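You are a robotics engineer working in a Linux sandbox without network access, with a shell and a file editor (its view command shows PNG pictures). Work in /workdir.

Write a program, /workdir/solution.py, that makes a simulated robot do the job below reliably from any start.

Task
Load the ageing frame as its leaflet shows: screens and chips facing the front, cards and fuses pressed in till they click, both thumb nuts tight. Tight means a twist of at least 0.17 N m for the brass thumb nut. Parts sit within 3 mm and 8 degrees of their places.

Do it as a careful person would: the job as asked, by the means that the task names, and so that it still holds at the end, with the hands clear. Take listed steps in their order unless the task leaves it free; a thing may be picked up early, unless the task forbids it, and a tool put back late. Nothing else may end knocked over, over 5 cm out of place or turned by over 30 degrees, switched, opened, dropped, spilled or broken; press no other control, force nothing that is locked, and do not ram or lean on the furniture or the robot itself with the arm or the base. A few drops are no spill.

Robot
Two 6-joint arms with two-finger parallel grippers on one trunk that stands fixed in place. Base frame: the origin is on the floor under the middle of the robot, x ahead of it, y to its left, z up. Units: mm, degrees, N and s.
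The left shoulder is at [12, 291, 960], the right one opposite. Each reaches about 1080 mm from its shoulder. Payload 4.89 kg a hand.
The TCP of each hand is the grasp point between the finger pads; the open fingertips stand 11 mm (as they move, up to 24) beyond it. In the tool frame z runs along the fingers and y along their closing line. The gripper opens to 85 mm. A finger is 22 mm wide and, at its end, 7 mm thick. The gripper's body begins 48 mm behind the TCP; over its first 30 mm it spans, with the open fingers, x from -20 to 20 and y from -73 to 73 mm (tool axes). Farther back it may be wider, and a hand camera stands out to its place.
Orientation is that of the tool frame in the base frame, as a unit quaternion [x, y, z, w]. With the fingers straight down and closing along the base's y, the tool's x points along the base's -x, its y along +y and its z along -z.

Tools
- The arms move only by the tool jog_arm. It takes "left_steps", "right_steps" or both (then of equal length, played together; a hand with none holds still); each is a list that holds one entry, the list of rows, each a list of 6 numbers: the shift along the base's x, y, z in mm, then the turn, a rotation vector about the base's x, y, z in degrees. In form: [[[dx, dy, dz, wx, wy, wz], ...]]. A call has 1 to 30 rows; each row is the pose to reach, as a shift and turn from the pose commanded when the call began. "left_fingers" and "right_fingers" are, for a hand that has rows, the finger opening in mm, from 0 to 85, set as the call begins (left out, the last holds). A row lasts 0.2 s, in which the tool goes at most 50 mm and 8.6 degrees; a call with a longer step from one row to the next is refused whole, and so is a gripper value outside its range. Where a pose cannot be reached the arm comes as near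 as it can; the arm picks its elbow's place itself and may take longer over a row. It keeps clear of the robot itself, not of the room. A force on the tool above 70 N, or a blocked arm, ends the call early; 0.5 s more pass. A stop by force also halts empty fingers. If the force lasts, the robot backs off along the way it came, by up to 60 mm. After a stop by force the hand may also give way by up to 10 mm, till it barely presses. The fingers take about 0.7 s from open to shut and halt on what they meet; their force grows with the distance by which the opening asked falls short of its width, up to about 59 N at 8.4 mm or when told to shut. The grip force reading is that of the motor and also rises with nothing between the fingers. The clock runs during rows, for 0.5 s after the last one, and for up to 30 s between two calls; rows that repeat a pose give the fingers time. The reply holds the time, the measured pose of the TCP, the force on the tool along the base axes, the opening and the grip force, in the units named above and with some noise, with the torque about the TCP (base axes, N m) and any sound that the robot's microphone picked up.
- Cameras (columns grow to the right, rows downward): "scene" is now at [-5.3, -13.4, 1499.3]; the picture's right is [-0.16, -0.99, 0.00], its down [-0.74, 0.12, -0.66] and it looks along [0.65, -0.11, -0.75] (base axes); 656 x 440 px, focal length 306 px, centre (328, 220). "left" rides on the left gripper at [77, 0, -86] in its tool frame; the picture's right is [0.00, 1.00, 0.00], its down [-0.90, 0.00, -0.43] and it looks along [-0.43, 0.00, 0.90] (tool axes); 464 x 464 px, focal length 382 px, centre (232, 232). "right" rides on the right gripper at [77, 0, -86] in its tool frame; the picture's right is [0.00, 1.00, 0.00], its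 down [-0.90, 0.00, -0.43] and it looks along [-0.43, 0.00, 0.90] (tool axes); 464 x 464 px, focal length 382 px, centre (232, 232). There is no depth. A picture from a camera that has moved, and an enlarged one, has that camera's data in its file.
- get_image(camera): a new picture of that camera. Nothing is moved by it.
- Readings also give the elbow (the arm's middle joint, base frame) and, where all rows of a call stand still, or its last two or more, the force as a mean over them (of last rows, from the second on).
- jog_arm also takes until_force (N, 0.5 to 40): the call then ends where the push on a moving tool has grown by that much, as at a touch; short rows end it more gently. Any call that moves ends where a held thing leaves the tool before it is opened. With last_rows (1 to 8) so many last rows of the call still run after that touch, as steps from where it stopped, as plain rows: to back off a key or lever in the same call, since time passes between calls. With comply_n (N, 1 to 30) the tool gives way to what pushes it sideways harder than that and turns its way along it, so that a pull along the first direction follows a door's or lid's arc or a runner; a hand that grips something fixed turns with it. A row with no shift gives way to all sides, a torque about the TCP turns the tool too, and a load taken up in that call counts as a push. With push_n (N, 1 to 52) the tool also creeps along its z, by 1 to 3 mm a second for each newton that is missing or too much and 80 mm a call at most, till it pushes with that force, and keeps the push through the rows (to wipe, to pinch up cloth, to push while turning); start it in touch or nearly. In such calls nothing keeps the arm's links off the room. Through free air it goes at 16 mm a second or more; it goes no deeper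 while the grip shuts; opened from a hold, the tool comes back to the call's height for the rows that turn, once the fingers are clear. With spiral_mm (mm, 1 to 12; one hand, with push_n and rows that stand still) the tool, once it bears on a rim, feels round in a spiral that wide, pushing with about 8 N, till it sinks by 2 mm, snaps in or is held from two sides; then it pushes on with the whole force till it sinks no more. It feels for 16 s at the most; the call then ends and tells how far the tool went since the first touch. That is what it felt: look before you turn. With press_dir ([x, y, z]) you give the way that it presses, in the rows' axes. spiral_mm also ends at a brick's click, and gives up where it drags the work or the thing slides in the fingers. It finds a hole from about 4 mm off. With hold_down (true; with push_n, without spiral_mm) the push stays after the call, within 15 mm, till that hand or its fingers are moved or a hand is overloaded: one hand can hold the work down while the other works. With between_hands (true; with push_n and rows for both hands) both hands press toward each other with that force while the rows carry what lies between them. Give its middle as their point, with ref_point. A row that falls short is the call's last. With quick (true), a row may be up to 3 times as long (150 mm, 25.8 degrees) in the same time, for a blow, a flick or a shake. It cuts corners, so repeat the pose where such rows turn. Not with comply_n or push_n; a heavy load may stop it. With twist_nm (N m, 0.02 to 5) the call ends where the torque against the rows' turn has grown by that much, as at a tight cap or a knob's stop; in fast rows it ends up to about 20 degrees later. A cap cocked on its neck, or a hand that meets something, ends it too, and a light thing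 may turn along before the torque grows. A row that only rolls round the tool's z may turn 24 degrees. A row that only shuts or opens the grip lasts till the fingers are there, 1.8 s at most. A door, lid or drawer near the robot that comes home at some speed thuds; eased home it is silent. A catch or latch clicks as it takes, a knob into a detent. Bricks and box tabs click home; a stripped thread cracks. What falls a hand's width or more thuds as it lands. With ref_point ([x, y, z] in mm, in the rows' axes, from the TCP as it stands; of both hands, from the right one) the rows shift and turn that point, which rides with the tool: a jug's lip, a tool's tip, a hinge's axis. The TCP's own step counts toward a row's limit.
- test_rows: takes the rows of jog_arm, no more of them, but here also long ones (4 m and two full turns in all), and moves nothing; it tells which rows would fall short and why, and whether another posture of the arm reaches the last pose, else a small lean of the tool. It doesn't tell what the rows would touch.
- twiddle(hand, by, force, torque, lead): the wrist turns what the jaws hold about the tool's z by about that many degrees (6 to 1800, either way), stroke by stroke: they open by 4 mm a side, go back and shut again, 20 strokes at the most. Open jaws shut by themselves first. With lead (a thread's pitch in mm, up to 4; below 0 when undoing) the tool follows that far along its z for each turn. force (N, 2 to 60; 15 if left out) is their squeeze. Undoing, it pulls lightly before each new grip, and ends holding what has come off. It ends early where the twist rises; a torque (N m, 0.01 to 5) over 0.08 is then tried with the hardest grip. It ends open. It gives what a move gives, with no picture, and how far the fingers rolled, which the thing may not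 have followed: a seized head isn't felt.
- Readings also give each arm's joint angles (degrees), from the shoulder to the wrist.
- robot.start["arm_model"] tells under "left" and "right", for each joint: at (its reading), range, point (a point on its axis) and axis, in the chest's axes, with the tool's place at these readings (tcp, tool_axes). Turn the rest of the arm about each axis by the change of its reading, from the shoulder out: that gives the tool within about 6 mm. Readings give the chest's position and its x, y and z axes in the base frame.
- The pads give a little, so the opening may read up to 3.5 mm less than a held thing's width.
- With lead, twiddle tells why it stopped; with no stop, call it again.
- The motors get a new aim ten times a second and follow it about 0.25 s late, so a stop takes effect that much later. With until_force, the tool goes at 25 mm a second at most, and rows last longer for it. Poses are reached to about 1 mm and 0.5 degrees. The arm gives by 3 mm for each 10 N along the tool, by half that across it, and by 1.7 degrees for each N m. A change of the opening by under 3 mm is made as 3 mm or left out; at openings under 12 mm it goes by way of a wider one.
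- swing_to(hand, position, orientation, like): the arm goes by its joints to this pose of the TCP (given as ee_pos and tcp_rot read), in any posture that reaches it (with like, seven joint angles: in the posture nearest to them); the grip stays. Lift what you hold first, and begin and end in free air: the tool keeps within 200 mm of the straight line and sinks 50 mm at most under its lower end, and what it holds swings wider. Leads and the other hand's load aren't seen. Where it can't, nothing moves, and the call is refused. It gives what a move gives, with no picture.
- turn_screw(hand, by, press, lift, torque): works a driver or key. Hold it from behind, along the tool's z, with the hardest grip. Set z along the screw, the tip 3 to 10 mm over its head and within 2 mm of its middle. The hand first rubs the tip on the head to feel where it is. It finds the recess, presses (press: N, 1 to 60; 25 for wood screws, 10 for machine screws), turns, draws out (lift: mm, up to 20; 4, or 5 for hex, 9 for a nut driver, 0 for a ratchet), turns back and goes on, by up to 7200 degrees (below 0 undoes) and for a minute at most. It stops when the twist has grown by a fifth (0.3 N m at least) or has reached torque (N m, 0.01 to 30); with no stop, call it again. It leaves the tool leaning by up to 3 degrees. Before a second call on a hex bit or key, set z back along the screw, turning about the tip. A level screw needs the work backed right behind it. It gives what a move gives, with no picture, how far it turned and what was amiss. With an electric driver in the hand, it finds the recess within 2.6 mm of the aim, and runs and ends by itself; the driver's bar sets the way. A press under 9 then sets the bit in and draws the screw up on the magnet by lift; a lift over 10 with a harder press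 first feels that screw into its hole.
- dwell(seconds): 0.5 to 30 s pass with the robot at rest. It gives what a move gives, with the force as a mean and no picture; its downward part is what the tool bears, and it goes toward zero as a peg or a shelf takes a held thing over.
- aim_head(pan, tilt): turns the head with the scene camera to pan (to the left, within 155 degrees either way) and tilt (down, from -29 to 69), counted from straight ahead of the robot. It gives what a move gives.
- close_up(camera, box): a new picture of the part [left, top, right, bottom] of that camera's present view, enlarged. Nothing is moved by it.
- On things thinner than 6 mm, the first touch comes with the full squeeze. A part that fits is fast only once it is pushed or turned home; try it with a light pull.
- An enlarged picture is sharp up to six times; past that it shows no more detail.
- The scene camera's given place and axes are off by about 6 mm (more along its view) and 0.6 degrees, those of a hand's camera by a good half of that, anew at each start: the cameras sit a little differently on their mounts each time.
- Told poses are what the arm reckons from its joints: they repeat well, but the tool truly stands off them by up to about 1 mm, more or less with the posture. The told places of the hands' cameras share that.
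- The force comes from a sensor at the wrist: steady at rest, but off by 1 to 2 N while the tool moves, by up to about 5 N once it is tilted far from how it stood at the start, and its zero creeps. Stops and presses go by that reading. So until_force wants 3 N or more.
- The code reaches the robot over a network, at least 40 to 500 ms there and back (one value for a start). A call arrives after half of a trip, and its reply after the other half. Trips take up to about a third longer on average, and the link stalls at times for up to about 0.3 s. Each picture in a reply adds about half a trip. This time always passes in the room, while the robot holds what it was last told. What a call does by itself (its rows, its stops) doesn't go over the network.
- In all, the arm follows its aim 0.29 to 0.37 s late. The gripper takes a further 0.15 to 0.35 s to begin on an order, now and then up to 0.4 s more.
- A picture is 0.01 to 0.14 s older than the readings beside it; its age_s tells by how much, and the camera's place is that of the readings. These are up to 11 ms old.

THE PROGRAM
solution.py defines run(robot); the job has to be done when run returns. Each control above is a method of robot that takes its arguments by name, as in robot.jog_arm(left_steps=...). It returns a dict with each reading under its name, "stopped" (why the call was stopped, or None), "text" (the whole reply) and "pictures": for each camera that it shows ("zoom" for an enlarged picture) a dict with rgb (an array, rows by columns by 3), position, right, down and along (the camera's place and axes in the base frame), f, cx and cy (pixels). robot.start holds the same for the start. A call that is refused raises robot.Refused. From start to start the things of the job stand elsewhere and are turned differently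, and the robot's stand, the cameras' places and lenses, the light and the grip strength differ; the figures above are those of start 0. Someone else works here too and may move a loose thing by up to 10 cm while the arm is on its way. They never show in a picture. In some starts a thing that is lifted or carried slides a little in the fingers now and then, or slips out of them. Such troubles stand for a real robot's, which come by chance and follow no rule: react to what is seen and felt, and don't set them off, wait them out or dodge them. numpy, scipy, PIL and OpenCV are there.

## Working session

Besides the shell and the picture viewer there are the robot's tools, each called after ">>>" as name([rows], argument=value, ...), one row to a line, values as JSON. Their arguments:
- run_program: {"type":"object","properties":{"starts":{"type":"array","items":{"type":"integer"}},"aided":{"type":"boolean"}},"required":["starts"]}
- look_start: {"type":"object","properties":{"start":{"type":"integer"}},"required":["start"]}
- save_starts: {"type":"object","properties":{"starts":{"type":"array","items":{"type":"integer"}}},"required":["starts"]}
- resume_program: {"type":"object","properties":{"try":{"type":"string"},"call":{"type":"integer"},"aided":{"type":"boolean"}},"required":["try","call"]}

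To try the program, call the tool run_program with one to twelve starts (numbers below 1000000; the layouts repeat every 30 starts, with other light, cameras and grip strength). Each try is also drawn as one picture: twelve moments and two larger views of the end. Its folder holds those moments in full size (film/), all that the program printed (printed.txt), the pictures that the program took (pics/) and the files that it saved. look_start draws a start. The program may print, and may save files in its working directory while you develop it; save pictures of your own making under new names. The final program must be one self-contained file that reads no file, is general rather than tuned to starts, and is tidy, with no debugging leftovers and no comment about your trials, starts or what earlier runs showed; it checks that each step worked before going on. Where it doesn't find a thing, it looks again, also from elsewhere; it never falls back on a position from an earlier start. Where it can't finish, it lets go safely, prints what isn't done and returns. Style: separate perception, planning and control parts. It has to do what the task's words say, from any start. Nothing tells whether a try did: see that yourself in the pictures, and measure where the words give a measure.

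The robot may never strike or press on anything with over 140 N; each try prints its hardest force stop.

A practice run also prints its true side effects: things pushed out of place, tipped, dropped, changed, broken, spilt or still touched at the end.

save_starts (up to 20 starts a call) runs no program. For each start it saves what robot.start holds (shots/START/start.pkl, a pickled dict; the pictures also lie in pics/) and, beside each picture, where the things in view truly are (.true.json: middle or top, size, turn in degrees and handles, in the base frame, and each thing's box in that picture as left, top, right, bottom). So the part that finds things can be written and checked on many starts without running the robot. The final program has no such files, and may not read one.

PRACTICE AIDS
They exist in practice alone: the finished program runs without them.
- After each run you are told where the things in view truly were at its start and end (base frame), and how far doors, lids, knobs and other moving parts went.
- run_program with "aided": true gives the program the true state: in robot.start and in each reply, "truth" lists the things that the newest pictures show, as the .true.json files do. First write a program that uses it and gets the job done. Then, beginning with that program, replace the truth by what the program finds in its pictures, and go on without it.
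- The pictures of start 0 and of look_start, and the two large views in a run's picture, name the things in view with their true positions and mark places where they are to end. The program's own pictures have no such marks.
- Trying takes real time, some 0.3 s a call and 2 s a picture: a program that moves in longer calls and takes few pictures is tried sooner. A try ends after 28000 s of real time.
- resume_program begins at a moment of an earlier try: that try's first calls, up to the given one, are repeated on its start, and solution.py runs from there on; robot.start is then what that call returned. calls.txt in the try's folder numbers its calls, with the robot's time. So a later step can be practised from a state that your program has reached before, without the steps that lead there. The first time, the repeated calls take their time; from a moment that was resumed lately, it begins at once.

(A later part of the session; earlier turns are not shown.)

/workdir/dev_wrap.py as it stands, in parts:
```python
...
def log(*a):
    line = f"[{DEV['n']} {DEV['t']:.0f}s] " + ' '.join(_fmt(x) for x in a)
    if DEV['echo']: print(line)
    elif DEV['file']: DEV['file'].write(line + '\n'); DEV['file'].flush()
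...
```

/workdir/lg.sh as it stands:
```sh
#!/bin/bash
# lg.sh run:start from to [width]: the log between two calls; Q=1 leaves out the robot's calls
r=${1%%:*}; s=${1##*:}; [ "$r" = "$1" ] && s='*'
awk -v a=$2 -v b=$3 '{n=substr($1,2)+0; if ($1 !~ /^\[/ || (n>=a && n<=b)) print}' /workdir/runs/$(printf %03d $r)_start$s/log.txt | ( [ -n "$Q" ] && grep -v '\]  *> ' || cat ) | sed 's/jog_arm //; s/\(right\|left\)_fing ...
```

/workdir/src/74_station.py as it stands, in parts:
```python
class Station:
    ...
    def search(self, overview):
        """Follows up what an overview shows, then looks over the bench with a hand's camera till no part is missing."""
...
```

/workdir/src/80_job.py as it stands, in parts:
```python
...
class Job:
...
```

>>> run_program(starts=[73,64,75,60,69,70,65,66,67,72,74,76], aided=true)

```text
start 73: the program ran to its end; ended at 1516 s after 557 calls; force stops 0; side effects: none; picture: runs/028_start73/film.png
truly, at the start (base frame, mm): brown module cradle middle [547.0, 47.0, 766.0], turned -37.0 degrees; burn-in display middle [458.0, -85.0, 774.0], turned -45.0 degrees; brown module cradle middle [617.0, 111.0, 766.0], turned -76.0 degrees; burn-in display middle [482.0, -61.0, 774.0], turned -45.0 degrees; brown module cradle middle [801.0, 250.0, 766.0], turned -131.0 degrees; burn-in display middle [506.0, -37.0, 774.0], turned -45.0 degrees; brown module cradle middle [704.0, 242.0, 766.0], turned 58.0 degrees; burn-in display middle [530.0, -13.0, 774.0], turned -45.0 degrees; red clamp bar middle [825.0, -72.0, 744.0], turned -50.0 degrees; purple blade fuse middle [767.0, -370.0, 747.0], turned 133.0 degrees; green driver card middle [883.0, -288.0, 766.0], turned -45.0 degrees; purple blade fuse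 middle [787.0, -366.0, 755.0], turned -45.0 degrees; green driver card middle [907.0, -264.0, 766.0], turned -45.0 degrees; purple blade fuse middle [811.0, -342.0, 755.0], turned -45.0 degrees; green driver card middle [955.0, -216.0, 766.0], turned -45.0 degrees; purple blade fuse middle [835.0, -318.0, 755.0], turned -45.0 degrees
truly, at the end (base frame, mm): brown module cradle middle [719.0, -247.0, 794.0], turned -45.0 degrees; burn-in display middle [753.0, -214.0, 804.0], turned -45.0 degrees; brown module cradle middle [753.0, -213.0, 794.0], turned -45.0 degrees; burn-in display middle [657.0, -117.0, 804.0], turned -45.0 degrees; brown module cradle middle [623.0, -151.0, 794.0], turned -45.0 degrees; burn-in display middle [719.0, -247.0, 804.0], turned -45.0 degrees; brown module cradle middle [657.0, -117.0, 794.0], turned -45.0 degrees; burn-in display middle [623.0, -151.0, 804.0], turned -45.0 degrees; red clamp bar middle [765.0, -106.0, 817.0], turned -45.0 degrees; purple blade fuse middle [807.0, -205.0, 779.0], turned 135.0 degrees; green driver card middle [742.0, -83.0, 790.0], turned -45.0 degrees; purple blade fuse middle [714.0, -111.0, 779.0], turned -45.0 degrees; green driver card middle [773.0, -114.0, 790.0], turned -45.0 degrees; purple blade fuse middle [745.0, -143.0, 779.0], turned -45.0 degrees; green driver card middle [804.0, -145.0, 790.0], turned -45.0 degrees; purple blade fuse middle [776.0, -173.0, 779.0], turned -45.0 degrees
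driver card 4: the grip doesn't suit
The frame is loaded.

start 64: the program ran to its end; ended at 1428 s after 560 calls; force stops 0; side effects: none; picture: runs/028_start64/film.png
truly, at the start (base frame, mm): brown module cradle middle [370.0, 8.0, 766.0], turned -133.0 degrees; burn-in display middle [352.0, -120.0, 774.0], turned -45.0 degrees; brown module cradle middle [509.0, 42.0, 766.0], turned -29.0 degrees; burn-in display middle [376.0, -96.0, 774.0], turned -45.0 degrees; brown module cradle middle [632.0, -46.0, 766.0], turned -47.0 degrees; burn-in display middle [400.0, -72.0, 774.0], turned -45.0 degrees; brown module cradle middle [562.0, 156.0, 766.0], turned -2.0 degrees; burn-in display middle [424.0, -48.0, 774.0], turned -45.0 degrees; red clamp bar middle [739.0, -75.0, 744.0], turned -45.0 degrees; purple blade fuse middle [634.0, -437.0, 744.0], turned 125.0 degrees; green driver card middle [777.0, -323.0, 766.0], turned -45.0 degrees; purple blade fuse middle [681.0, -401.0, 755.0], turned -45.0 degrees; green driver card middle [801.0, -299.0, 766.0], turned -45.0 degrees; purple blade fuse middle [705.0, -377.0, 755.0], turned -45.0 degrees; green driver card middle [849.0, -251.0, 766.0], turned -45.0 degrees; purple blade fuse middle [729.0, -353.0, 755.0], turned -45.0 degrees
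truly, at the end (base frame, mm): brown module cradle middle [613.0, -282.0, 794.0], turned -45.0 degrees; burn-in display middle [647.0, -249.0, 804.0], turned -45.0 degrees; brown module cradle middle [551.0, -152.0, 794.0], turned -45.0 degrees; burn-in display middle [551.0, -152.0, 804.0], turned -45.0 degrees; brown module cradle middle [516.0, -186.0, 794.0], turned -45.0 degrees; burn-in display middle [613.0, -282.0, 804.0], turned -45.0 degrees; brown module cradle middle [647.0, -248.0, 794.0], turned -45.0 degrees; burn-in display middle [517.0, -186.0, 804.0], turned -45.0 degrees; red clamp bar middle [659.0, -140.0, 817.0], turned -45.0 degrees; purple blade fuse middle [701.0, -240.0, 780.0], turned 135.0 degrees; green driver card middle [636.0, -118.0, 790.0], turned -45.0 degrees; purple blade fuse middle [607.0, -146.0, 779.0], turned -45.0 degrees; green driver card middle [698.0, -180.0, 790.0], turned -45.0 degrees; purple blade fuse middle [639.0, -178.0, 779.0], turned -45.0 degrees; green driver card middle [729.0, -212.0, 790.0], turned -45.0 degrees; purple blade fuse middle [670.0, -209.0, 779.0], turned -45.0 degrees
The frame is loaded.

start 75: the program ran to its end; ended at 1890 s after 677 calls; force stops 0; side effects: none; picture: runs/028_start75/film.png
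truly, at the start (base frame, mm): brown module cradle middle [512.0, 31.0, 766.0], turned -44.0 degrees; burn-in display middle [387.0, -85.0, 774.0], turned -45.0 degrees; brown module cradle middle [530.0, 75.0, 766.0], turned -46.0 degrees; burn-in display middle [411.0, -61.0, 774.0], turned -45.0 degrees; brown module cradle middle [559.0, 135.0, 766.0], turned -42.0 degrees; burn-in display middle [435.0, -37.0, 774.0], turned -45.0 degrees; brown module cradle middle [653.0, 257.0, 766.0], turned 77.0 degrees; burn-in display middle [460.0, -13.0, 774.0], turned -45.0 degrees; red clamp bar middle [792.0, -45.0, 744.0], turned -48.0 degrees; purple blade fuse middle [692.0, -390.0, 755.0], turned -45.0 degrees; green driver card middle [812.0, -288.0, 766.0], turned -45.0 degrees; purple blade fuse middle [716.0, -366.0, 755.0], turned -45.0 degrees; green driver card middle [836.0, -264.0, 766.0], turned -45.0 degrees; purple blade fuse middle [732.0, -321.0, 745.0], turned -98.0 degrees; green driver card middle [884.0, -216.0, 766.0], turned -45.0 degrees; purple blade fuse middle [764.0, -318.0, 755.0], turned -45.0 degrees
truly, at the end (base frame, mm): brown module cradle middle [552.0, -150.0, 794.0], turned -45.0 degrees; burn-in display middle [683.0, -213.0, 804.0], turned -45.0 degrees; brown module cradle middle [648.0, -247.0, 794.0], turned -45.0 degrees; burn-in display middle [411.0, -61.0, 774.0], turned -45.0 degrees; brown module cradle middle [587.0, -117.0, 794.0], turned -45.0 degrees; burn-in display middle [587.0, -118.0, 804.0], turned -45.0 degrees; brown module cradle middle [682.0, -213.0, 794.0], turned -45.0 degrees; burn-in display middle [460.0, -13.0, 774.0], turned -45.0 degrees; red clamp bar middle [694.0, -106.0, 817.0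], turned -45.0 degrees; purple blade fuse middle [643.0, -111.0, 779.0], turned -45.0 degrees; green driver card middle [671.0, -83.0, 790.0], turned -45.0 degrees; green driver card middle [702.0, -114.0, 790.0], turned -45.0 degrees; purple blade fuse middle [736.0, -205.0, 779.0], turned 135.0 degrees; green driver card middle [764.0, -176.0, 790.0], turned -45.0 degrees; blue pattern card middle [631.0, -43.0, 790.0], turned -45.0 degrees; brass thumb nut middle [788.0, -200.0, 828.0], turned -82.0 degrees
clamp bar: it doesn't lie as it was last seen
clamp bar: the grip doesn't suit
display 1: it doesn't lie as it was last seen
display 2: it doesn't lie as it was last seen
display 2: it doesn't lie as it was last seen
display 2: it doesn't lie as it was last seen
Stopped: no part for display 3 was found within reach
Not done: display 3, display 4

start 60: the program ran to its end; ended at 1618 s after 631 calls; force stops 0; side effects: none; picture: runs/028_start60/film.png
truly, at the start (base frame, mm): brown module cradle middle [517.0, -243.0, 766.0], turned 160.0 degrees; burn-in display middle [423.0, -120.0, 774.0], turned -45.0 degrees; brown module cradle middle [563.0, 57.0, 766.0], turned -47.0 degrees; burn-in display middle [447.0, -96.0, 774.0], turned -45.0 degrees; brown module cradle middle [671.0, 185.0, 766.0], turned 90.0 degrees; burn-in display middle [471.0, -72.0, 774.0], turned -45.0 degrees; brown module cradle middle [643.0, 98.0, 766.0], turned -47.0 degrees; burn-in display middle [495.0, -48.0, 774.0], turned -45.0 degrees; red clamp bar middle [767.0, -87.0, 744.0], turned -46.0 degrees; purple blade fuse middle [693.0, -394.0, 743.0], turned 154.0 degrees; green driver card middle [848.0, -323.0, 766.0], turned -45.0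 degrees; purple blade fuse middle [779.0, -467.0, 743.0], turned -172.0 degrees; green driver card middle [872.0, -299.0, 766.0], turned -45.0 degrees; purple blade fuse middle [757.0, -383.0, 747.0], turned -42.0 degrees; green driver card middle [920.0, -251.0, 766.0], turned -45.0 degrees; purple blade fuse middle [800.0, -353.0, 755.0], turned -45.0 degrees
truly, at the end (base frame, mm): brown module cradle middle [588.0, -186.0, 794.0], turned -45.0 degrees; burn-in display middle [718.0, -249.0, 804.0], turned -45.0 degrees; brown module cradle middle [684.0, -283.0, 794.0], turned -45.0 degrees; burn-in display middle [621.0, -153.0, 804.0], turned -45.0 degrees; brown module cradle middle [717.0, -248.0, 794.0], turned -45.0 degrees; burn-in display middle [685.0, -283.0, 804.0], turned -45.0 degrees; brown module cradle middle [621.0, -152.0, 794.0], turned -45.0 degrees; burn-in display middle [588.0, -187.0, 804.0], turned -45.0 degrees; red clamp bar middle [729.0, -140.0, 817.0], turned -45.0 degrees; purple blade fuse middle [740.0, -209.0, 779.0], turned 135.0 degrees; green driver card middle [769.0, -180.0, 790.0], turned -45.0 degrees; purple blade fuse middle [709.0, -178.0, 779.0], turned 135.0 degrees; green driver card middle [737.0, -149.0, 790.0], turned -45.0 degrees; purple blade fuse middle [772.0, -240.0, 779.0], turned 135.0 degrees; green driver card middle [800.0, -212.0, 790.0], turned -45.0 degrees; purple blade fuse middle [678.0, -147.0, 779.0], turned -45.0 degrees
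The frame is loaded.

start 69: the program ran to its end; ended at 1345 s after 508 calls; force stops 0; side effects: none; picture: runs/028_start69/film.png
truly, at the start (base frame, mm): brown module cradle middle [618.0, -27.0, 766.0], turned -27.0 degrees; burn-in display middle [493.0, -120.0, 774.0], turned -45.0 degrees; brown module cradle middle [644.0, 48.0, 766.0], turned -45.0 degrees; burn-in display middle [518.0, -96.0, 774.0], turned -45.0 degrees; brown module cradle middle [662.0, 90.0, 766.0], turned 135.0 degrees; burn-in display middle [542.0, -72.0, 774.0], turned -45.0 degrees; brown module cradle middle [773.0, 74.0, 766.0], turned -42.0 degrees; burn-in display middle [566.0, -48.0, 774.0], turned -45.0 degrees; red clamp bar middle [837.0, -54.0, 744.0], turned -42.0 degrees; purple blade fuse middle [798.0, -425.0, 755.0], turned -45.0 degrees; green driver card middle [918.0, -323.0, 766.0], turned -45.0 degrees; purple blade fuse middle [822.0, -401.0, 755.0], turned -45.0 degrees; green driver card middle [942.0, -299.0, 766.0], turned -45.0 degrees; purple blade fuse middle [846.0, -377.0, 755.0], turned -45.0 degrees; green driver card middle [991.0, -251.0, 766.0], turned -45.0 degrees; purple blade fuse middle [870.0, -353.0, 755.0], turned -45.0 degrees
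truly, at the end (base frame, mm): brown module cradle middle [788.0, -248.0, 794.0], turned -45.0 degrees; burn-in display middle [788.0, -248.0, 804.0], turned -45.0 degrees; brown module cradle middle [754.0, -282.0, 794.0], turned -45.0 degrees; burn-in display middle [692.0, -152.0, 804.0], turned -45.0 degrees; brown module cradle middle [658.0, -186.0, 794.0], turned -45.0 degrees; burn-in display middle [755.0, -281.0, 804.0], turned -45.0 degrees; brown module cradle middle [692.0, -152.0, 794.0], turned -45.0 degrees; burn-in display middle [659.0, -186.0, 804.0], turned -45.0 degrees; red clamp bar middle [799.0, -140.0, 817.0], turned -45.0 degrees; purple blade fuse middle [749.0, -146.0, 779.0], turned -45.0 degrees; green driver card middle [777.0, -118.0, 790.0], turned -45.0 degrees; purple blade fuse middle [780.0, -178.0, 779.0], turned -45.0 degrees; green driver card middle [808.0, -149.0, 790.0], turned -45.0 degrees; purple blade fuse middle [811.0, -209.0, 779.0], turned -45.0 degrees; green driver card middle [839.0, -180.0, 790.0], turned -45.0 degrees; purple blade fuse middle [842.0, -240.0, 779.0], turned -45.0 degrees
The frame is loaded.

start 70: the program ran to its end; ended at 1667 s after 590 calls; force stops 0; side effects: none; picture: runs/028_start70/film.png
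truly, at the start (base frame, mm): brown module cradle middle [506.0, 92.0, 766.0], turned -145.0 degrees; burn-in display middle [458.0, -85.0, 774.0], turned -45.0 degrees; brown module cradle middle [770.0, -33.0, 766.0], turned -37.0 degrees; burn-in display middle [482.0, -61.0, 774.0], turned -45.0 degrees; brown module cradle middle [647.0, 94.0, 766.0], turned -41.0 degrees; burn-in display middle [506.0, -37.0, 774.0], turned -45.0 degrees; brown module cradle middle [673.0, 151.0, 766.0], turned -36.0 degrees; burn-in display middle [530.0, -13.0, 774.0], turned -45.0 degrees; red clamp bar middle [841.0, -29.0, 744.0], turned -42.0 degrees; purple blade fuse middle [729.0, -367.0, 743.0], turned 53.0 degrees; green driver card middle [883.0, -288.0, 766.0], turned -45.0 degrees; purple blade fuse middle [762.0, -368.0, 746.0], turned -138.0 degrees; green driver card middle [907.0, -264.0, 766.0], turned -45.0 degrees; purple blade fuse middle [811.0, -342.0, 755.0], turned -45.0 degrees; green driver card middle [955.0, -216.0, 766.0], turned -45.0 degrees; purple blade fuse middle [835.0, -317.0, 755.0], turned -45.0 degrees
truly, at the end (base frame, mm): brown module cradle middle [657.0, -117.0, 794.0], turned -45.0 degrees; burn-in display middle [754.0, -213.0, 804.0], turned -45.0 degrees; brown module cradle middle [623.0, -151.0, 794.0], turned -45.0 degrees; burn-in display middle [657.0, -117.0, 804.0], turned -45.0 degrees; brown module cradle middle [719.0, -247.0, 794.0], turned -45.0 degrees; burn-in display middle [720.0, -247.0, 804.0], turned -45.0 degrees; brown module cradle middle [753.0, -213.0, 794.0], turned -45.0 degrees; burn-in display middle [622.0, -152.0, 804.0], turned -45.0 degrees; red clamp bar middle [765.0, -106.0, 817.0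], turned -45.0 degrees; purple blade fuse middle [776.0, -173.0, 779.0], turned 135.0 degrees; green driver card middle [742.0, -83.0, 790.0], turned -45.0 degrees; purple blade fuse middle [807.0, -205.0, 779.0], turned 135.0 degrees; green driver card middle [773.0, -114.0, 790.0], turned -45.0 degrees; purple blade fuse middle [714.0, -111.0, 779.0], turned -45.0 degrees; green driver card middle [804.0, -145.0, 790.0], turned -45.0 degrees; purple blade fuse middle [745.0, -142.0, 779.0], turned -45.0 degrees
thumb nut 1: it doesn't lie as it was last seen
The frame is loaded.

start 65: the program ran to its end; ended at 826 s after 392 calls; force stops 0; side effects: none; picture: runs/028_start65/film.png
truly, at the start (base frame, mm): brown module cradle middle [464.0, -59.0, 766.0], turned -40.0 degrees; burn-in display middle [352.0, -191.0, 774.0], turned -45.0 degrees; brown module cradle middle [512.0, -41.0, 766.0], turned -46.0 degrees; burn-in display middle [376.0, -167.0, 774.0], turned -45.0 degrees; brown module cradle middle [532.0, 20.0, 766.0], turned -39.0 degrees; burn-in display middle [400.0, -143.0, 774.0], turned -45.0 degrees; brown module cradle middle [589.0, 131.0, 766.0], turned -142.0 degrees; burn-in display middle [424.0, -119.0, 774.0], turned -45.0 degrees; red clamp bar middle [752.0, -144.0, 744.0], turned -39.0 degrees; purple blade fuse middle [657.0, -496.0, 755.0], turned -45.0 degrees; green driver card middle [777.0, -394.0, 766.0], turned -45.0 degrees; purple blade fuse middle [681.0, -561.0, 743.0], turned -166.0 degrees; green driver card middle [801.0, -370.0, 766.0], turned -45.0 degrees; purple blade fuse middle [705.0, -448.0, 755.0], turned -45.0 degrees; green driver card middle [849.0, -322.0, 766.0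], turned -45.0 degrees; purple blade fuse middle [729.0, -424.0, 755.0], turned -45.0 degrees
truly, at the end (base frame, mm): brown module cradle middle [464.0, -59.0, 766.0], turned -40.0 degrees; burn-in display middle [352.0, -191.0, 774.0], turned -45.0 degrees; brown module cradle middle [512.0, -41.0, 766.0], turned -46.0 degrees; burn-in display middle [376.0, -167.0, 774.0], turned -45.0 degrees; brown module cradle middle [532.0, 20.0, 766.0], turned -39.0 degrees; burn-in display middle [400.0, -143.0, 774.0], turned -45.0 degrees; brown module cradle middle [589.0, 131.0, 766.0], turned -142.0 degrees; burn-in display middle [424.0, -119.0, 774.0], turned -45.0 degrees; red clamp bar middle [716.0, -153.0, 744.0], turned -45.0 degrees; purple blade fuse middle [608.0, -217.0, 779.0], turned -45.0 degrees; green driver card middle [698.0, -251.0, 790.0], turned -45.0 degrees; purple blade fuse middle [701.0, -311.0, 779.0], turned 135.0 degrees; green driver card middle [729.0, -282.0, 790.0], turned -45.0 degrees; purple blade fuse middle [639.0, -248.0, 779.0], turned -45.0 degrees; green driver card middle [636.0, -189.0, 790.0], turned -45.0 degrees; purple blade fuse middle [670.0, -279.0, 779.0], turned -45.0 degrees
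clamp bar: it doesn't lie as it was last seen
clamp bar: the grip doesn't suit
clamp bar: it doesn't lie as it was last seen
clamp bar: it doesn't lie as it was last seen
clamp bar: it doesn't lie as it was last seen
clamp bar: it doesn't lie as it was last seen
Stopped: no part for clamp bar was found within reach
Not done: clamp bar, thumb nut 1, thumb nut 2, cradle 1, cradle 2, cradle 3, cradle 4, display 1, display 2, display 3, display 4

start 66: the program ran to its end; ended at 1581 s after 631 calls; force stops 0; side effects: none; picture: runs/028_start66/film.png
truly, at the start (base frame, mm): brown module cradle middle [518.0, 24.0, 766.0], turned -45.0 degrees; burn-in display middle [387.0, -85.0, 774.0], turned -45.0 degrees; brown module cradle middle [520.0, 86.0, 766.0], turned -49.0 degrees; burn-in display middle [411.0, -61.0, 774.0], turned -45.0 degrees; brown module cradle middle [570.0, 113.0, 766.0], turned -51.0 degrees; burn-in display middle [435.0, -37.0, 774.0], turned -45.0 degrees; brown module cradle middle [645.0, 258.0, 766.0], turned -146.0 degrees; burn-in display middle [460.0, -13.0, 774.0], turned -45.0 degrees; red clamp bar middle [736.0, -41.0, 744.0], turned -42.0 degrees; purple blade fuse middle [729.0, -428.0, 743.0], turned 77.0 degrees; green driver card middle [812.0, -288.0, 766.0], turned -45.0 degrees; purple blade fuse middle [716.0, -366.0, 755.0], turned -45.0 degrees; green driver card middle [836.0, -264.0, 766.0], turned -45.0 degrees; purple blade fuse middle [740.0, -342.0, 755.0], turned -45.0 degrees; green driver card middle [884.0, -216.0, 766.0], turned -45.0 degrees; purple blade fuse middle [764.0, -318.0, 755.0], turned -45.0 degrees
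truly, at the end (base frame, mm): brown module cradle middle [586.0, -117.0, 794.0], turned -45.0 degrees; burn-in display middle [683.0, -215.0, 804.0], turned -45.0 degrees; brown module cradle middle [683.0, -213.0, 794.0], turned -45.0 degrees; burn-in display middle [411.0, -62.0, 774.0], turned -45.0 degrees; brown module cradle middle [649.0, -246.0, 794.0], turned -45.0 degrees; burn-in display middle [435.0, -37.0, 774.0], turned -45.0 degrees; brown module cradle middle [552.0, -151.0, 794.0], turned -45.0 degrees; burn-in display middle [587.0, -118.0, 804.0], turned -45.0 degrees; red clamp bar middle [694.0, -106.0, 817.0], turned -45.0 degrees; purple blade fuse middle [736.0, -205.0, 779.0], turned 135.0 degrees; green driver card middle [702.0, -114.0, 790.0], turned -45.0 degrees; purple blade fuse middle [643.0, -111.0, 779.0], turned -45.0 degrees; green driver card middle [764.0, -176.0, 790.0], turned -45.0 degrees; green driver card middle [671.0, -83.0, 790.0], turned -45.0 degrees; green driver card middle [733.0, -145.0, 790.0], turned -45.0 degrees; blue pattern card middle [631.0, -43.0, 790.0], turned -45.0 degrees
thumb nut 1: it slipped out of the fingers
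cradle 3: it didn't go in
display 2: it slipped out of the fingers
Stopped: no part for display 3 was found within reach
Not done: display 3, display 4

start 67: the program ran to its end; ended at 1504 s after 595 calls; force stops 0; side effects: none; picture: runs/028_start67/film.png
truly, at the start (base frame, mm): brown module cradle middle [490.0, 26.0, 766.0], turned -44.0 degrees; burn-in display middle [387.0, -85.0, 774.0], turned -45.0 degrees; brown module cradle middle [513.0, 70.0, 766.0], turned -44.0 degrees; burn-in display middle [411.0, -61.0, 774.0], turned -45.0 degrees; brown module cradle middle [557.0, 116.0, 766.0], turned -60.0 degrees; burn-in display middle [435.0, -37.0, 774.0], turned -45.0 degrees; brown module cradle middle [621.0, 196.0, 766.0], turned 19.0 degrees; burn-in display middle [460.0, -13.0, 774.0], turned -45.0 degrees; red clamp bar middle [758.0, -19.0, 744.0], turned -41.0 degrees; purple blade fuse middle [738.0, -421.0, 743.0], turned 74.0 degrees; green driver card middle [812.0, -288.0, 766.0], turned -45.0 degrees; purple blade fuse middle [617.0, -379.0, 743.0], turned 92.0 degrees; green driver card middle [836.0, -264.0, 766.0], turned -45.0 degrees; purple blade fuse middle [740.0, -342.0, 755.0], turned -45.0 degrees; green driver card middle [884.0, -216.0, 766.0], turned -45.0 degrees; purple blade fuse middle [764.0, -318.0, 755.0], turned -45.0 degrees
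truly, at the end (base frame, mm): brown module cradle middle [552.0, -150.0, 794.0], turned -45.0 degrees; burn-in display middle [682.0, -213.0, 804.0], turned -45.0 degrees; brown module cradle middle [586.0, -117.0, 794.0], turned -45.0 degrees; burn-in display middle [586.0, -117.0, 804.0], turned -45.0 degrees; brown module cradle middle [648.0, -246.0, 794.0], turned -45.0 degrees; burn-in display middle [649.0, -246.0, 804.0], turned -45.0 degrees; brown module cradle middle [682.0, -213.0, 794.0], turned -45.0 degrees; burn-in display middle [553.0, -151.0, 804.0], turned -45.0 degrees; red clamp bar middle [695.0, -105.0, 817.0], turned -45.0 degrees; purple blade fuse middle [736.0, -205.0, 779.0], turned 135.0 degrees; green driver card middle [671.0, -83.0, 790.0], turned -45.0 degrees; purple blade fuse middle [705.0, -174.0, 779.0], turned 135.0 degrees; green driver card middle [702.0, -114.0, 790.0], turned -45.0 degrees; purple blade fuse middle [643.0, -111.0, 779.0], turned -45.0 degrees; green driver card middle [733.0, -145.0, 790.0], turned -45.0 degrees; purple blade fuse middle [674.0, -142.0, 779.0], turned -45.0 degrees
The frame is loaded.

start 72: the program ran to its end; ended at 1399 s after 501 calls; force stops 0; side effects: none; picture: runs/028_start72/film.png
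truly, at the start (base frame, mm): brown module cradle middle [532.0, 13.0, 766.0], turned -49.0 degrees; burn-in display middle [423.0, -120.0, 774.0], turned -45.0 degrees; brown module cradle middle [556.0, 52.0, 766.0], turned -49.0 degrees; burn-in display middle [447.0, -96.0, 774.0], turned -45.0 degrees; brown module cradle middle [622.0, 63.0, 766.0], turned -41.0 degrees; burn-in display middle [471.0, -72.0, 774.0], turned -45.0 degrees; brown module cradle middle [693.0, 197.0, 766.0], turned 32.0 degrees; burn-in display middle [495.0, -48.0, 774.0], turned -45.0 degrees; red clamp bar middle [783.0, -86.0, 744.0], turned -53.0 degrees; purple blade fuse middle [728.0, -425.0, 755.0], turned -45.0 degrees; green driver card middle [848.0, -323.0, 766.0], turned -45.0 degrees; purple blade fuse middle [752.0, -401.0, 755.0], turned -45.0 degrees; green driver card middle [872.0, -299.0, 766.0], turned -45.0 degrees; purple blade fuse middle [776.0, -377.0, 755.0], turned -45.0 degrees; green driver card middle [920.0, -251.0, 766.0], turned -45.0 degrees; purple blade fuse middle [800.0, -353.0, 755.0], turned -45.0 degrees
truly, at the end (base frame, mm): brown module cradle middle [683.0, -282.0, 794.0], turned -45.0 degrees; burn-in display middle [718.0, -249.0, 804.0], turned -45.0 degrees; brown module cradle middle [587.0, -186.0, 794.0], turned -45.0 degrees; burn-in display middle [622.0, -152.0, 804.0], turned -45.0 degrees; brown module cradle middle [621.0, -152.0, 794.0], turned -45.0 degrees; burn-in display middle [684.0, -282.0, 804.0], turned -45.0 degrees; brown module cradle middle [718.0, -248.0, 794.0], turned -45.0 degrees; burn-in display middle [587.0, -186.0, 804.0], turned -45.0 degrees; red clamp bar middle [729.0, -141.0, 817.0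], turned -45.0 degrees; purple blade fuse middle [678.0, -146.0, 779.0], turned -45.0 degrees; green driver card middle [769.0, -180.0, 790.0], turned -45.0 degrees; purple blade fuse middle [709.0, -178.0, 779.0], turned -45.0 degrees; green driver card middle [800.0, -212.0, 790.0], turned -45.0 degrees; purple blade fuse middle [740.0, -209.0, 779.0], turned -45.0 degrees; green driver card middle [737.0, -149.0, 790.0], turned -45.0 degrees; purple blade fuse middle [772.0, -240.0, 779.0], turned -45.0 degrees
thumb nut 2: it slipped out of the fingers
The frame is loaded.

start 74: the program ran to its end; ended at 1601 s after 612 calls; force stops 0; side effects: none; picture: runs/028_start74/film.png
truly, at the start (base frame, mm): brown module cradle middle [520.0, 83.0, 766.0], turned -51.0 degrees; burn-in display middle [423.0, -50.0, 774.0], turned -45.0 degrees; brown module cradle middle [570.0, 103.0, 766.0], turned -53.0 degrees; burn-in display middle [447.0, -25.0, 774.0], turned -45.0 degrees; brown module cradle middle [618.0, 155.0, 766.0], turned -44.0 degrees; burn-in display middle [471.0, -1.0, 774.0], turned -45.0 degrees; brown module cradle middle [647.0, 193.0, 766.0], turned 145.0 degrees; burn-in display middle [495.0, 23.0, 774.0], turned -45.0 degrees; red clamp bar middle [791.0, 2.0, 744.0], turned -48.0 degrees; purple blade fuse middle [728.0, -354.0, 755.0], turned -45.0 degrees; green driver card middle [848.0, -253.0, 766.0], turned -45.0 degrees; purple blade fuse middle [752.0, -330.0, 755.0], turned -45.0 degrees; green driver card middle [872.0, -229.0, 766.0], turned -45.0 degrees; purple blade fuse middle [776.0, -306.0, 755.0], turned -45.0 degrees; green driver card middle [920.0, -181.0, 766.0], turned -45.0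 degrees; purple blade fuse middle [800.0, -282.0, 755.0], turned -45.0 degrees
truly, at the end (base frame, mm): brown module cradle middle [588.0, -115.0, 794.0], turned -45.0 degrees; burn-in display middle [719.0, -178.0, 804.0], turned -45.0 degrees; brown module cradle middle [622.0, -82.0, 794.0], turned -45.0 degrees; burn-in display middle [622.0, -82.0, 804.0], turned -45.0 degrees; brown module cradle middle [718.0, -177.0, 794.0], turned -45.0 degrees; burn-in display middle [684.0, -212.0, 804.0], turned -45.0 degrees; brown module cradle middle [683.0, -211.0, 794.0], turned -45.0 degrees; burn-in display middle [588.0, -116.0, 804.0], turned -45.0 degrees; red clamp bar middle [729.0, -70.0, 817.0], turned -45.0 degrees; purple blade fuse middle [678.0, -76.0, 779.0], turned -45.0 degrees; green driver card middle [769.0, -110.0, 790.0], turned -45.0 degrees; purple blade fuse middle [709.0, -107.0, 779.0], turned -45.0 degrees; green driver card middle [737.0, -79.0, 790.0], turned -45.0 degrees; purple blade fuse middle [740.0, -138.0, 779.0], turned -45.0 degrees; green driver card middle [706.0, -48.0, 790.0], turned -45.0 degrees; purple blade fuse middle [772.0, -169.0, 779.0], turned -45.0 degrees
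thumb nut 1: it slipped out of the fingers
cradle 3: it slipped out of the fingers
The frame is loaded.

start 76: the program ran to its end; ended at 1566 s after 644 calls; force stops 0; side effects: none; picture: runs/028_start76/film.png
truly, at the start (base frame, mm): brown module cradle middle [557.0, 107.0, 766.0], turned -40.0 degrees; burn-in display middle [458.0, -14.0, 774.0], turned -45.0 degrees; brown module cradle middle [589.0, 143.0, 766.0], turned -52.0 degrees; burn-in display middle [482.0, 10.0, 774.0], turned -45.0 degrees; brown module cradle middle [618.0, 214.0, 766.0], turned 133.0 degrees; burn-in display middle [506.0, 34.0, 774.0], turned -45.0 degrees; brown module cradle middle [675.0, 240.0, 766.0], turned -46.0 degrees; burn-in display middle [530.0, 58.0, 774.0], turned -45.0 degrees; red clamp bar middle [838.0, 41.0, 744.0], turned -44.0 degrees; purple blade fuse middle [763.0, -319.0, 755.0], turned -45.0 degrees; green driver card middle [883.0, -217.0, 766.0], turned -45.0 degrees; purple blade fuse middle [711.0, -289.0, 743.0], turned -136.0 degrees; green driver card middle [907.0, -193.0, 766.0], turned -45.0 degrees; purple blade fuse middle [811.0, -271.0, 755.0], turned -45.0 degrees; green driver card middle [955.0, -145.0, 766.0], turned -45.0 degrees; purple blade fuse middle [835.0, -247.0, 755.0], turned -45.0 degrees
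truly, at the end (base frame, mm): brown module cradle middle [623.0, -80.0, 794.0], turned -45.0 degrees; burn-in display middle [623.0, -81.0, 804.0], turned -45.0 degrees; brown module cradle middle [656.0, -46.0, 794.0], turned -45.0 degrees; burn-in display middle [753.0, -143.0, 804.0], turned -45.0 degrees; brown module cradle middle [719.0, -176.0, 794.0], turned -45.0 degrees; burn-in display middle [657.0, -46.0, 804.0], turned -45.0 degrees; brown module cradle middle [753.0, -142.0, 794.0], turned -45.0 degrees; burn-in display middle [720.0, -175.0, 804.0], turned -45.0 degrees; red clamp bar middle [765.0, -35.0, 817.0], turned -45.0 degrees; purple blade fuse middle [714.0, -41.0, 779.0], turned -45.0 degrees; green driver card middle [773.0, -43.0, 790.0], turned -45.0 degrees; purple blade fuse middle [807.0, -134.0, 779.0], turned 135.0 degrees; green driver card middle [742.0, -12.0, 790.0], turned -45.0 degrees; purple blade fuse middle [745.0, -72.0, 779.0], turned -45.0 degrees; green driver card middle [804.0, -74.0, 790.0], turned -45.0 degrees; purple blade fuse middle [776.0, -103.0, 779.0], turned -45.0 degrees
thumb nut 2: it doesn't lie as it was last seen
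display 1: it doesn't lie as it was last seen
The frame is loaded.
```

```bash
cd /workdir
n=$(grep -n "MOVE clamp" runs/028_start65/log.txt | head -1 | sed 's/.*\[\([0-9]*\) [0-9]*s\].*/\1/'); Q=1 ./lg.sh 28:65 $n 400 180 | grep -v "settle\|review\|facing" | head -48
```

```text
[265 548s] seated [100.61 23.19 0.56 -0.01 0.22 179.95] 1 (([99.58 23.46 10.79], (769, 788), 135, 0))
[265 548s] MOVE clamp bar seat right ((0, 0, 1), 0, 0, 5, , ) 0.26 from [ 19.07 177.27 -27.89 -0. 0.04 6.1 ]
[267 552s] inspect clamp bar 0 [ 17.87 177.71 -27.88 -0. 0.05 6.09] moved [-0.54 1.16 0.01 0. 0. -0.01] 0.88 108
[267 552s] MISHAP clamp bar it doesn't lie as it was last seen
[271 559s] any pose clamp bar [141. 135. 133. 129. 128. 72. 132.] [1. 1. 0.98 0.97 0.96 0.88 0.97] [0.62 0.62 0.62 0.62 0.62 0.63 0.62]
[271 559s] study clamp bar 2 [ 19.65 177.63 -29.4 -1.36 -0.06 6.05] 1 236 (([-2.4 -0.1 1.2], 0, 1, (740, 748)))
[271 559s] MOVE clamp bar seat right ((0, 0, 1), 0, 0, 5, , ) 0.37 from [ 19.65 177.63 -27.78 -1.36 -0.06 6.05]
[273 567s] inspect clamp bar 2 [ 18.06 177.46 -27.77 -1.36 -0.06 6.11] moved [-1.24 1. 0.01 0. 0. 0.06] 0.92 108
[273 567s] together [-0.39 -0.11 -1.49 -3.21 2.63 0.02] 0.97 346
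[273 567s] MISHAP clamp bar the grip doesn't suit
[273 567s] MOVE clamp bar (rest, [ 0. 145. -28. 0. 0. 0.]) right (pinch, 16, 21, 1.20) 8.16 from [ 19.45 177.28 -27.15 -5.51 -0.26 6.07]
[275 578s] inspect clamp bar 2 [ 17.94 176.91 -27.15 -5.51 -0.27 6.12] moved [-1.33 0.81 0. -0. -0. 0.05] 0.96 55
[275 578s] together [-0.67 0.41 -1.88 -0.1 -0.05 -0.04] 0.99 291
[282 593s] take -0.96 16.50 [ 0.34 0.18 -1.08] [ 0.08 -0.1 0.15]
[286 597s] as taken [ 0.07 -0.01 0.08 -0.08 -0.06 -0.11 0.38 0.01 -0.02 -0.14] 0.79 69 12.94
[286 597s] slid [ 0.35 -0.01 1.54 -0.18 0.33 -0.12 0.46 -0. 0.06 -0.03] 1 69 30.21
[286 597s] in hand [ 0.35 -0.01 1.54 -0.18 0.33 -0.12 0.46 -0. 0.06 -0.03] 1 69 truth (([-1.9 0.9 -1.3], 5, 0, (750, 760)))
[289 606s] above [ 0.1 145.23 -16.1 -0.16 -0.13 0.05]
[291 610s] contact [ 0.01 145.29 -27.28 -0.12 0.39 0.09]
[293 614s] MOVE clamp bar seat right ((0, 0, 1), 0, 0, 5, , ) 0.30 from [ 0.01 145.29 -27.02 -0.12 0.39 0.09]
[296 617s] inspect clamp bar 0 [ -0.08 146.13 -27.01 -0.12 0.38 -0.27] moved [ 0.53 0.66 0.01 -0. -0. -0.36] 0.84 108
[296 617s] MISHAP clamp bar it doesn't lie as it was last seen
[306 634s] any pose clamp bar [72. 72. 64. 75. 61. 62. 81.] [0.99 0.95 0.93 0.96 0.95 0.95 0.96] [0.62 0.63 0.62 0.63 0.62 0.64 0.63]
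[306 634s] study clamp bar 2 [ 1.48 145.41 -29.69 -0.01 13.29 179.24] 0.98 129 (([ 2.5 -0.1 1.6], 0, 8, (740, 748)))
[306 634s] MOVE clamp bar (rest, [ 0. 145. -28. 0. 0. 180.]) right (pinch, 16, 21, 3.10) 10.41 from [ 1.48 145.41 -29.69 -0.01 13.29 179.24]
[308 648s] inspect clamp bar 2 [ 0.9 144.7 -29.67 -0.05 13.29 179.28] moved [-0.91 -0.09 0.02 -0.02 -0.02 0.03] 0.97 131
[308 648s] together [ 0.49 0.21 0.29 5.82 -5.93 0.05] 0.98 274
[314 661s] take -2.71 16 [-0. -0.26 -2.71] [-0.18 -0. 0.04]
[317 663s] as taken [ 0.07 -0. 0.04 0. -0.02 -0.02 0.1 0. 0.09 -0.14] 0.62 32 3.31
[317 663s] slid [ 0.75 -0. 0.71 0. 0.3 -0.02 0.1 0.01 -0.04 0.11] 0.72 36 10.31
[317 663s] in hand [ 0.75 -0. 0.71 0. 0.3 -0.02 0.1 0.01 -0.04 0.11] 0.72 36 truth (([ 3.2 0.1 -0.4], 0, 0, (752, 761)))
[320 671s] above [ 0.18 145.62 -15.65 0.31 0.11 -179.89]
[322 675s] contact [ -0.1 144.87 -27.75 -0.31 -0.11 179.95]
[324 679s] MOVE clamp bar seat right ((0, 0, 1), 180, 0, 5, , ) 0.30 from [ -0.1 144.87 -27.5 -0.31 -0.11 179.95]
[327 683s] inspect clamp bar 0 [ -1.58 144.92 -27.49 -0.31 -0.11 179.85] moved [-1.01 1.09 0.01 0. 0. -0.1 ] 0.82 108
[327 683s] MISHAP clamp bar it doesn't lie as it was last seen
[331 690s] any pose clamp bar [145. 130. 127. 129. 126. 129. 125.] [1. 0.98 0.98 1. 0.96 1. 0.97] [0.62 0.62 0.62 0.63 0.63 0.62 0.63]
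[331 690s] study clamp bar 2 [ 0.36 144.86 -29.87 -0.26 5.64 179.74] 0.99 184 (([2.8 0.3 1.7], 0, 4, (740, 748)))
[331 690s] MOVE clamp bar (rest, [ 0. 145. -28. 0. 0. 180.]) right (pinch, 16, 21, 1.92) 8.79 from [ 0.36 144.86 -29.87 -0.26 5.64 179.74]
[333 705s] inspect clamp bar 2 [ 0.13 144.35 -29.86 -0.26 5.64 179.75] moved [-0.53 -0.2 0.01 0. -0. 0.02] 0.89 110
[333 705s] together [-0.2 0.19 0.22 0.85 -0.83 0.01] 0.96 302
[340 720s] take -2.17 16 [ 0.13 0.27 -2.18] [-0.06 0.06 0.21]
[343 722s] as taken [ 0.05 -0.01 0.08 -0.05 0.04 -0.09 0.37 0. -0.06 -0.22] 0.89 62 26.12
[343 722s] slid [ 0.13 -0.01 1.06 -0.09 0.33 -0.05 0.36 0. -0.01 -0.02] 0.98 63 33.13
[343 722s] in hand [ 0.13 -0.01 1.06 -0.09 0.33 -0.05 0.36 0. -0.01 -0.02] 0.98 63 truth (([ 2.5 -0.1 -1.2], 0, 2, (753, 761)))
[346 730s] above [ -0.1 144.98 -16.29 0.12 -0.04 179.87]
[348 734s] contact [ 0.05 145.12 -28.29 0.12 -0.04 179.87]
[350 737s] MOVE clamp bar seat right ((0, 0, 1), 180, 0, 5, , ) 0.28 from [ 0.05 145.12 -27.81 0.12 -0.04 179.87]
```

```bash
cd /workdir && for s in 75 66; do echo == $s; n=$(grep  "MOVE display" runs/028_start$s/log.txt | head -1 | sed 's/^\[\([0-9]*\) .*/\1/'); Q=1 ./lg.sh 28:$s $n 900 170 | grep "MOVE\|inspect\|study\|found\|gone\|MISHAP\|trace\|together" | head -42; done
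```

```text
== 75
[464 1388s] MOVE display 1 seat right ((2, 0, 38), 0, 0, 5.50, , ) 0.38 from [-238.55 -136.88 -23.97 0.79 -0.02 -0.02]
[466 1391s] inspect display 0 [-239.72 -138.38 -23.93 0.27 -0.15 0.19] moved [-1.89 -0.24 0.04 -0.46 0.28 0.21] 0.88 144
[466 1391s] MISHAP display 1 it doesn't lie as it was last seen
[470 1399s] study display 2 [-216.62 -68.11 18.2 -56.64 -70.63 72.99] 0.17 203 ()
[472 1408s] study display 3 [-220.11 -105.06 58.86 10.7 -96.52 -9.66] 0.33 106 ()
[475 1424s] study display 4 [-239.85 -138.54 -23.77 0.15 -0.09 0.14] 0.92 212 (([-0.1 -0.7 -0.4], 90, 0, (744, 804)))
[475 1424s] MOVE display 1 seat right ((2, 0, 38), 0, 0, 5.50, , ) 0.34 from [-239.85 -138.54 -23.77 0.15 -0.09 0.14]
[477 1434s] inspect display 4 [-239.87 -138.46 -23.73 0.18 -0.18 0.2 ] moved [ 0.04 0.07 0.04 -0.05 -0.09 0.05] 0.87 146
[477 1434s] together [ 0.09 0.03 0.06 -0.07 -0.17 0.03] 0.90 358
[499 1484s] MOVE display 2 seat right ((2, 0, 38), 0, 0, 5.50, , ) 0.46 from [-238.48 -102.42 -23.95 1.4 -0.01 -0.04]
[501 1488s] inspect display 0 [-239.44 -104.14 -23.92 0.3 -0.16 0.16] moved [-1.89 -0.54 0.03 -0.88 0.67 0.2 ] 0.88 145
[501 1488s] MISHAP display 2 it doesn't lie as it was last seen
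[505 1496s] study display 2 [-239.73 -103.33 -25.06 0.82 -0.07 0.06] 0.89 76 (([-0.2 -1.6 1. ], 90, 1, (744, 804)))
[507 1504s] study display 3 [-226.7 -70.37 -17.63 4.79 -14.8 -8.01] 0.73 94 (([-7. 0.7 -6.1], 90, 16, (744, 804)))
[510 1520s] study display 4 [-226.7 -70.37 -17.63 4.79 -14.8 -8.01] 0 0 (([-7. 0.7 -6.1], 90, 16, (744, 804)))
[515 1533s] found display [-265.47 -104.88 30.05] -44.91 0.14 score 0.91 0.82
[515 1533s] trace display [-247.74 -90.28 -11.95]
[519 1544s] study display 2 [-224.04 -46.02 -7.22 -8.68 -84.55 43.05] 0.13 161 ()
[521 1553s] study display 3 [-221.89 -79.89 7.61 2.38 -90.45 -2.09] 0.63 91 ()
[524 1568s] study display 4 [-232.44 -79.91 22.13 -54.3 -100.65 -8.55] 0.13 239 ()
[584 1646s] MOVE display 2 seat right ((2, 0, 38), 0, 0, 5.50, , ) 0.52 from [-238.31 -68.04 -23.91 1.99 -0.04 -0.02]
[586 1653s] inspect display 0 [-239.53 -69.59 -23.88 0.96 -0.19 0.09] moved [-1.96 -0.23 0.03 -0.84 0.62 0.11] 0.82 144
[586 1653s] MISHAP display 2 it doesn't lie as it was last seen
[590 1661s] study display 2 [-239.99 -69.43 -24.59 1.16 -0.11 0.06] 0.89 76 (([ 0.1 -1.4 0.5], 90, 1, (744, 804)))
[592 1669s] study display 3 [-240.09 -35.96 -24.95 0.38 0.14 0.71] 0.97 129 (([ 0.8 -0.8 0.9], 90, 0, (744, 804)))
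[597 1689s] found display [-265.35 -71.09 30.09] -44.72 0.15 score 0.91 0.86
[597 1689s] found display [-265.43 -104.88 30.05] -44.90 0.16 score 0.90 0.82
[597 1689s] MOVE display 2 seat right ((2, 0, 38), 0, 0, 5.50, , ) 0.36 from [-238.59 -69.63 -23.9 0.15 -0.01 0.26]
[599 1695s] inspect display 0 [-239.75 -70.12 -23.84 0.5 -0.11 0.21] moved [-1.16 0.47 0.05 0.18 -0.32 -0.05] 0.78 143
[599 1695s] MISHAP display 2 it doesn't lie as it was last seen
[609 1713s] study display 2 [-239.7 -69.46 -24.52 0.79 -0.05 0.16] 0.91 77 (([-0.2 -1.6 0.4], 90, 1, (744, 804)))
[611 1721s] study display 3 [-239.73 -69.89 -25. 0.03 -0.05 0.12] 0.91 76 (([-0.2 -1.6 0.9], 90, 0, (744, 804)))
[611 1721s] MOVE display 2 seat right ((2, 0, 38), 0, 0, 5.50, , ) 0.36 from [-239.73 -69.89 -23.87 0.03 -0.05 0.12]
[613 1734s] inspect display 3 [-239.71 -70.1 -23.82 0.45 -0.14 0.17] moved [-0.14 -0.16 0.05 0.24 -0.36 0.05] 0.76 144
[613 1734s] together [ 0.15 -0.08 0.09 0.33 -0.69 -0.04] 0.82 219
[677 1888s] STOPPED no part for display 3 was found within reach
== 66
[557 1427s] MOVE display 1 seat right ((2, 0, 38), 0, 0, 5.50, , ) 0.42 from [-239.08 -135.92 -23.96 1.19 0. -0.07]
[559 1432s] inspect display 0 [-239.62 -138.53 -23.94 0.11 -0.12 0.16] moved [-2.22 -1.46 0.02 -0.85 0.67 0.23] 0.90 143
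[582 1478s] MOVE display 2 seat right ((2, 0, 38), 0, 0, 5.50, , ) 0.49 from [-238.48 -101.68 -23.94 1.76 -0. -0.03]
[584 1482s] inspect display 0 [-239.61 -104.49 -23.94 0.2 -0.13 0.17] moved [-2.79 -1.19 -0. -1.2 1.01 0.2 ] 0.89 143
[593 1499s] MISHAP display 2 it slipped out of the fingers
[598 1503s] found display [-265.61 -106.57 30.16] -44.63 1.18 score 0.82 0.73
[602 1514s] study display 2 [-239.69 -69.19 -25.15 1.09 -0.25 0.4 ] 0.97 98 (([ 0.2 -1.5 1.4], 90, 1, (744, 804)))
[602 1514s] MOVE display 2 seat right ((2, 0, 38), 0, 0, 5.50, , ) 0.59 from [-237.96 -33.26 -23.86 2.9 -0.02 -0.03]
[604 1522s] inspect display 0 [-239.77 -36.05 -23.9 0.5 -0.19 0.11] moved [-3.25 -0.7 -0.04 -1.83 1.58 0.13] 0.90 145
[631 1580s] STOPPED no part for display 3 was found within reach
```

```bash
cd /workdir && grep -h "any pose" runs/028_start75/log.txt runs/028_start66/log.txt | grep display | cut -c1-190 | head -20; python3 - <<'E'
import re,glob,collections
R=collections.defaultdict(list)
for f in glob.glob('runs/02[158]_start*/log.txt'):
    for l in open(f):
        m=re.search(r'\] inspect (\D+) 0 .*moved.*?\] ([\d.]+) ([\d.]+)',l)
        if m: R[m.group(1)].append(float(m.group(2)))
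for k,v in R.items(): print(k,len(v),sorted(v)[:26])
E
grep -n "class Fit" -A22 src/30_outline.py; python3 pic.py 28:75 4 330 466 468 470 472 475 505 507 599
```

```text
[470 1399s] any pose display [ 46. -50. -70. -77. -75. -41. -63.] [0.99 0.11 0.16 0.12 0.19 0.17 0.21] [0.04 0.52 0.22 0.32 0.31 0.36 0.24]
[472 1408s] any pose display [ 46. -11.  60.  15. -14. -21. -46.] [0.99 0.33 0.93 0.49 0.37 0.26 0.08] [-0.    0.09  0.02  0.02 -0.03 -0.02  0.01]
[475 1424s] any pose display [111.  82.  19. -39. -28. -13. -73.] [0.92 0.92 0.56 0.23 0.23 0.27 0.13] [ 0.08 -0.02 -0.06 -0.03 -0.11 -0.01 -0.03]
[505 1496s] any pose display [ 41. -92. -88.  36. -52. -56. -76.] [0.89 0.04 0.06 0.87 0.06 0.1  0.06] [0.08 0.34 0.27 0.31 0.29 0.24 0.25]
[507 1504s] any pose display [  43.  -71.   -7.   -2. -183.   26.] [0.91 0.21 0.4  0.43 0.04 0.73] [0.05 0.05 0.14 0.1  0.02 0.08]
[510 1520s] any pose display [  -2.  115. -243. -208.  -62.  -22.   -7.] [0.4  0.97 0.05 0.05 0.22 0.32 0.41] [ 0.03 -0.01 -0.07  0.05  0.06  0.05  0.04]
[519 1544s] any pose display [-36. -52. -41. -38. -63. -53. -59.] [0.   0.09 0.25 0.13 0.14 0.   0.08] [-0.36  0.5   0.39  0.49  0.43  0.59  0.49]
[521 1553s] any pose display [-56. -61. -53.  11. -21.  18. -74.] [0.   0.04 0.11 0.51 0.29 0.63 0.09] [-0.39  0.18  0.16  0.18  0.13  0.17  0.1 ]
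[524 1568s] any pose display [   3.  -58.  -62.  -84. -190. -170.  -95.] [0.4  0.13 0.15 0.12 0.07 0.05 0.1 ] [-0.05  0.14  0.05  0.07  0.1   0.13  0.05]
[590 1661s] any pose display [ 39.  12.   4.  -4. -13.] [0.89 0.45 0.39 0.36 0.31] [0.35 0.26 0.53 0.53 0.54]
[592 1669s] any pose display [ 41.  20.  13.  71. -58. -64.] [0.91 0.45 0.44 0.97 0.11 0.11] [ 0.22 -0.02 -0.1   0.15  0.25  0.22]
[609 1713s] any pose display [ 41.  -4. -25.  -5. -24. -58.] [0.91 0.38 0.27 0.38 0.27 0.15] [0.36 0.18 0.37 0.51 0.39 0.23]
[611 1721s] any pose display [ 41.  12. -50.  14. -70. -22.  11.] [0.91 0.41 0.24 0.41 0.19 0.31 0.51] [ 0.24 -0.06  0.15 -0.    0.29  0.22  0.18]
[602 1514s] any pose display [ 46.  48. -11.   4. -14. -42. -72.] [0.99 0.97 0.38 0.44 0.17 0.14 0.09] [-0.12  0.27  0.18  0.18  0.24  0.22  0.19]
blue pattern card 37 [0.86, 0.96, 0.97, 0.98, 0.98, 0.98, 0.98, 0.98, 0.98, 0.98, 0.99, 0.99, 0.99, 0.99, 0.99, 0.99, 0.99, 0.99, 0.99, 1.0, 1.0, 1.0, 1.0, 1.0, 1.0, 1.0]
green driver card 148 [0.91, 0.94, 0.95, 0.97, 0.97, 0.97, 0.97, 0.97, 0.98, 0.98, 0.98, 0.98, 0.99, 0.99, 0.99, 0.99, 0.99, 0.99, 0.99, 0.99, 0.99, 1.0, 1.0, 1.0, 1.0, 1.0]
fuse 229 [0.0, 0.0, 0.0, 0.0, 0.0, 0.0, 0.0, 0.0, 0.0, 0.0, 0.0, 0.0, 0.0, 0.0, 0.0, 0.0, 0.0, 0.0, 0.47, 0.73, 0.74, 0.74, 0.77, 0.81, 0.81, 0.82]
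clamp bar 33 [0.68, 0.82, 0.84, 0.84, 0.87, 0.87, 0.88, 0.89, 0.91, 0.92, 0.93, 0.94, 0.95, 0.96, 0.96, 0.99, 0.99, 1.0, 1.0, 1.0, 1.0, 1.0, 1.0, 1.0, 1.0, 1.0]
thumb nut 59 [0.0, 0.0, 0.0, 0.96, 0.97, 0.98, 0.98, 0.98, 0.98, 0.98, 0.98, 0.98, 0.98, 0.98, 0.98, 0.98, 0.98, 0.98, 0.98, 0.98, 0.98, 0.98, 0.98, 0.98, 0.99, 0.99]
cradle 116 [0.67, 0.7, 0.74, 0.75, 0.79, 0.93, 0.96, 0.96, 0.98, 0.99, 0.99, 0.99, 0.99, 0.99, 0.99, 0.99, 0.99, 0.99, 0.99, 0.99, 0.99, 0.99, 0.99, 1.0, 1.0, 1.0]
display 131 [0.5, 0.78, 0.82, 0.84, 0.84, 0.85, 0.85, 0.86, 0.86, 0.87, 0.87, 0.87, 0.88, 0.88, 0.88, 0.88, 0.88, 0.88, 0.88, 0.89, 0.89, 0.89, 0.89, 0.89, 0.89, 0.89]
197:class Fit:
198-    """Result of an outline fit: its values and pose, the share of the outline that was found, and how much was sought.
199-
200-    merit weighs what was found against what wasn't and against unlikely values, to choose between fits.
201-    """
202-
203-    def __init__(self, values, pose, support=0.0, count=0):
204-        self.values, self.pose, self.support, self.count = values, pose, support, count
205-        self.merit = -0.35 * count
206-
207-
208-def fit_outline(views, model, pose_at, spread, reaches, hiding=(), camera=None, start=None, per_edge=60):
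209-    """Moves a model till its outline lies on the edges in the pictures.
210-
211-    model(eye) gives the convex solids to look for, by cue, from an eye in the model's own frame.
212-    pose_at(values) gives its pose, and camera(values, view) that of a camera which depends on the values too.
213-    spread is how far each value may lie from 0; reaches are the search ranges in mm, one for each round.
214-    However long an edge is, it counts for no more than per_edge points.
215-    """
216-    spread = np.asarray(spread, float)
217-    values, fit = np.zeros(len(spread)) if start is None else start, None
218-    for reach in reaches:
219-        pose, marks, shares, sought = pose_at(values), [], [np.zeros(0)], 0
```

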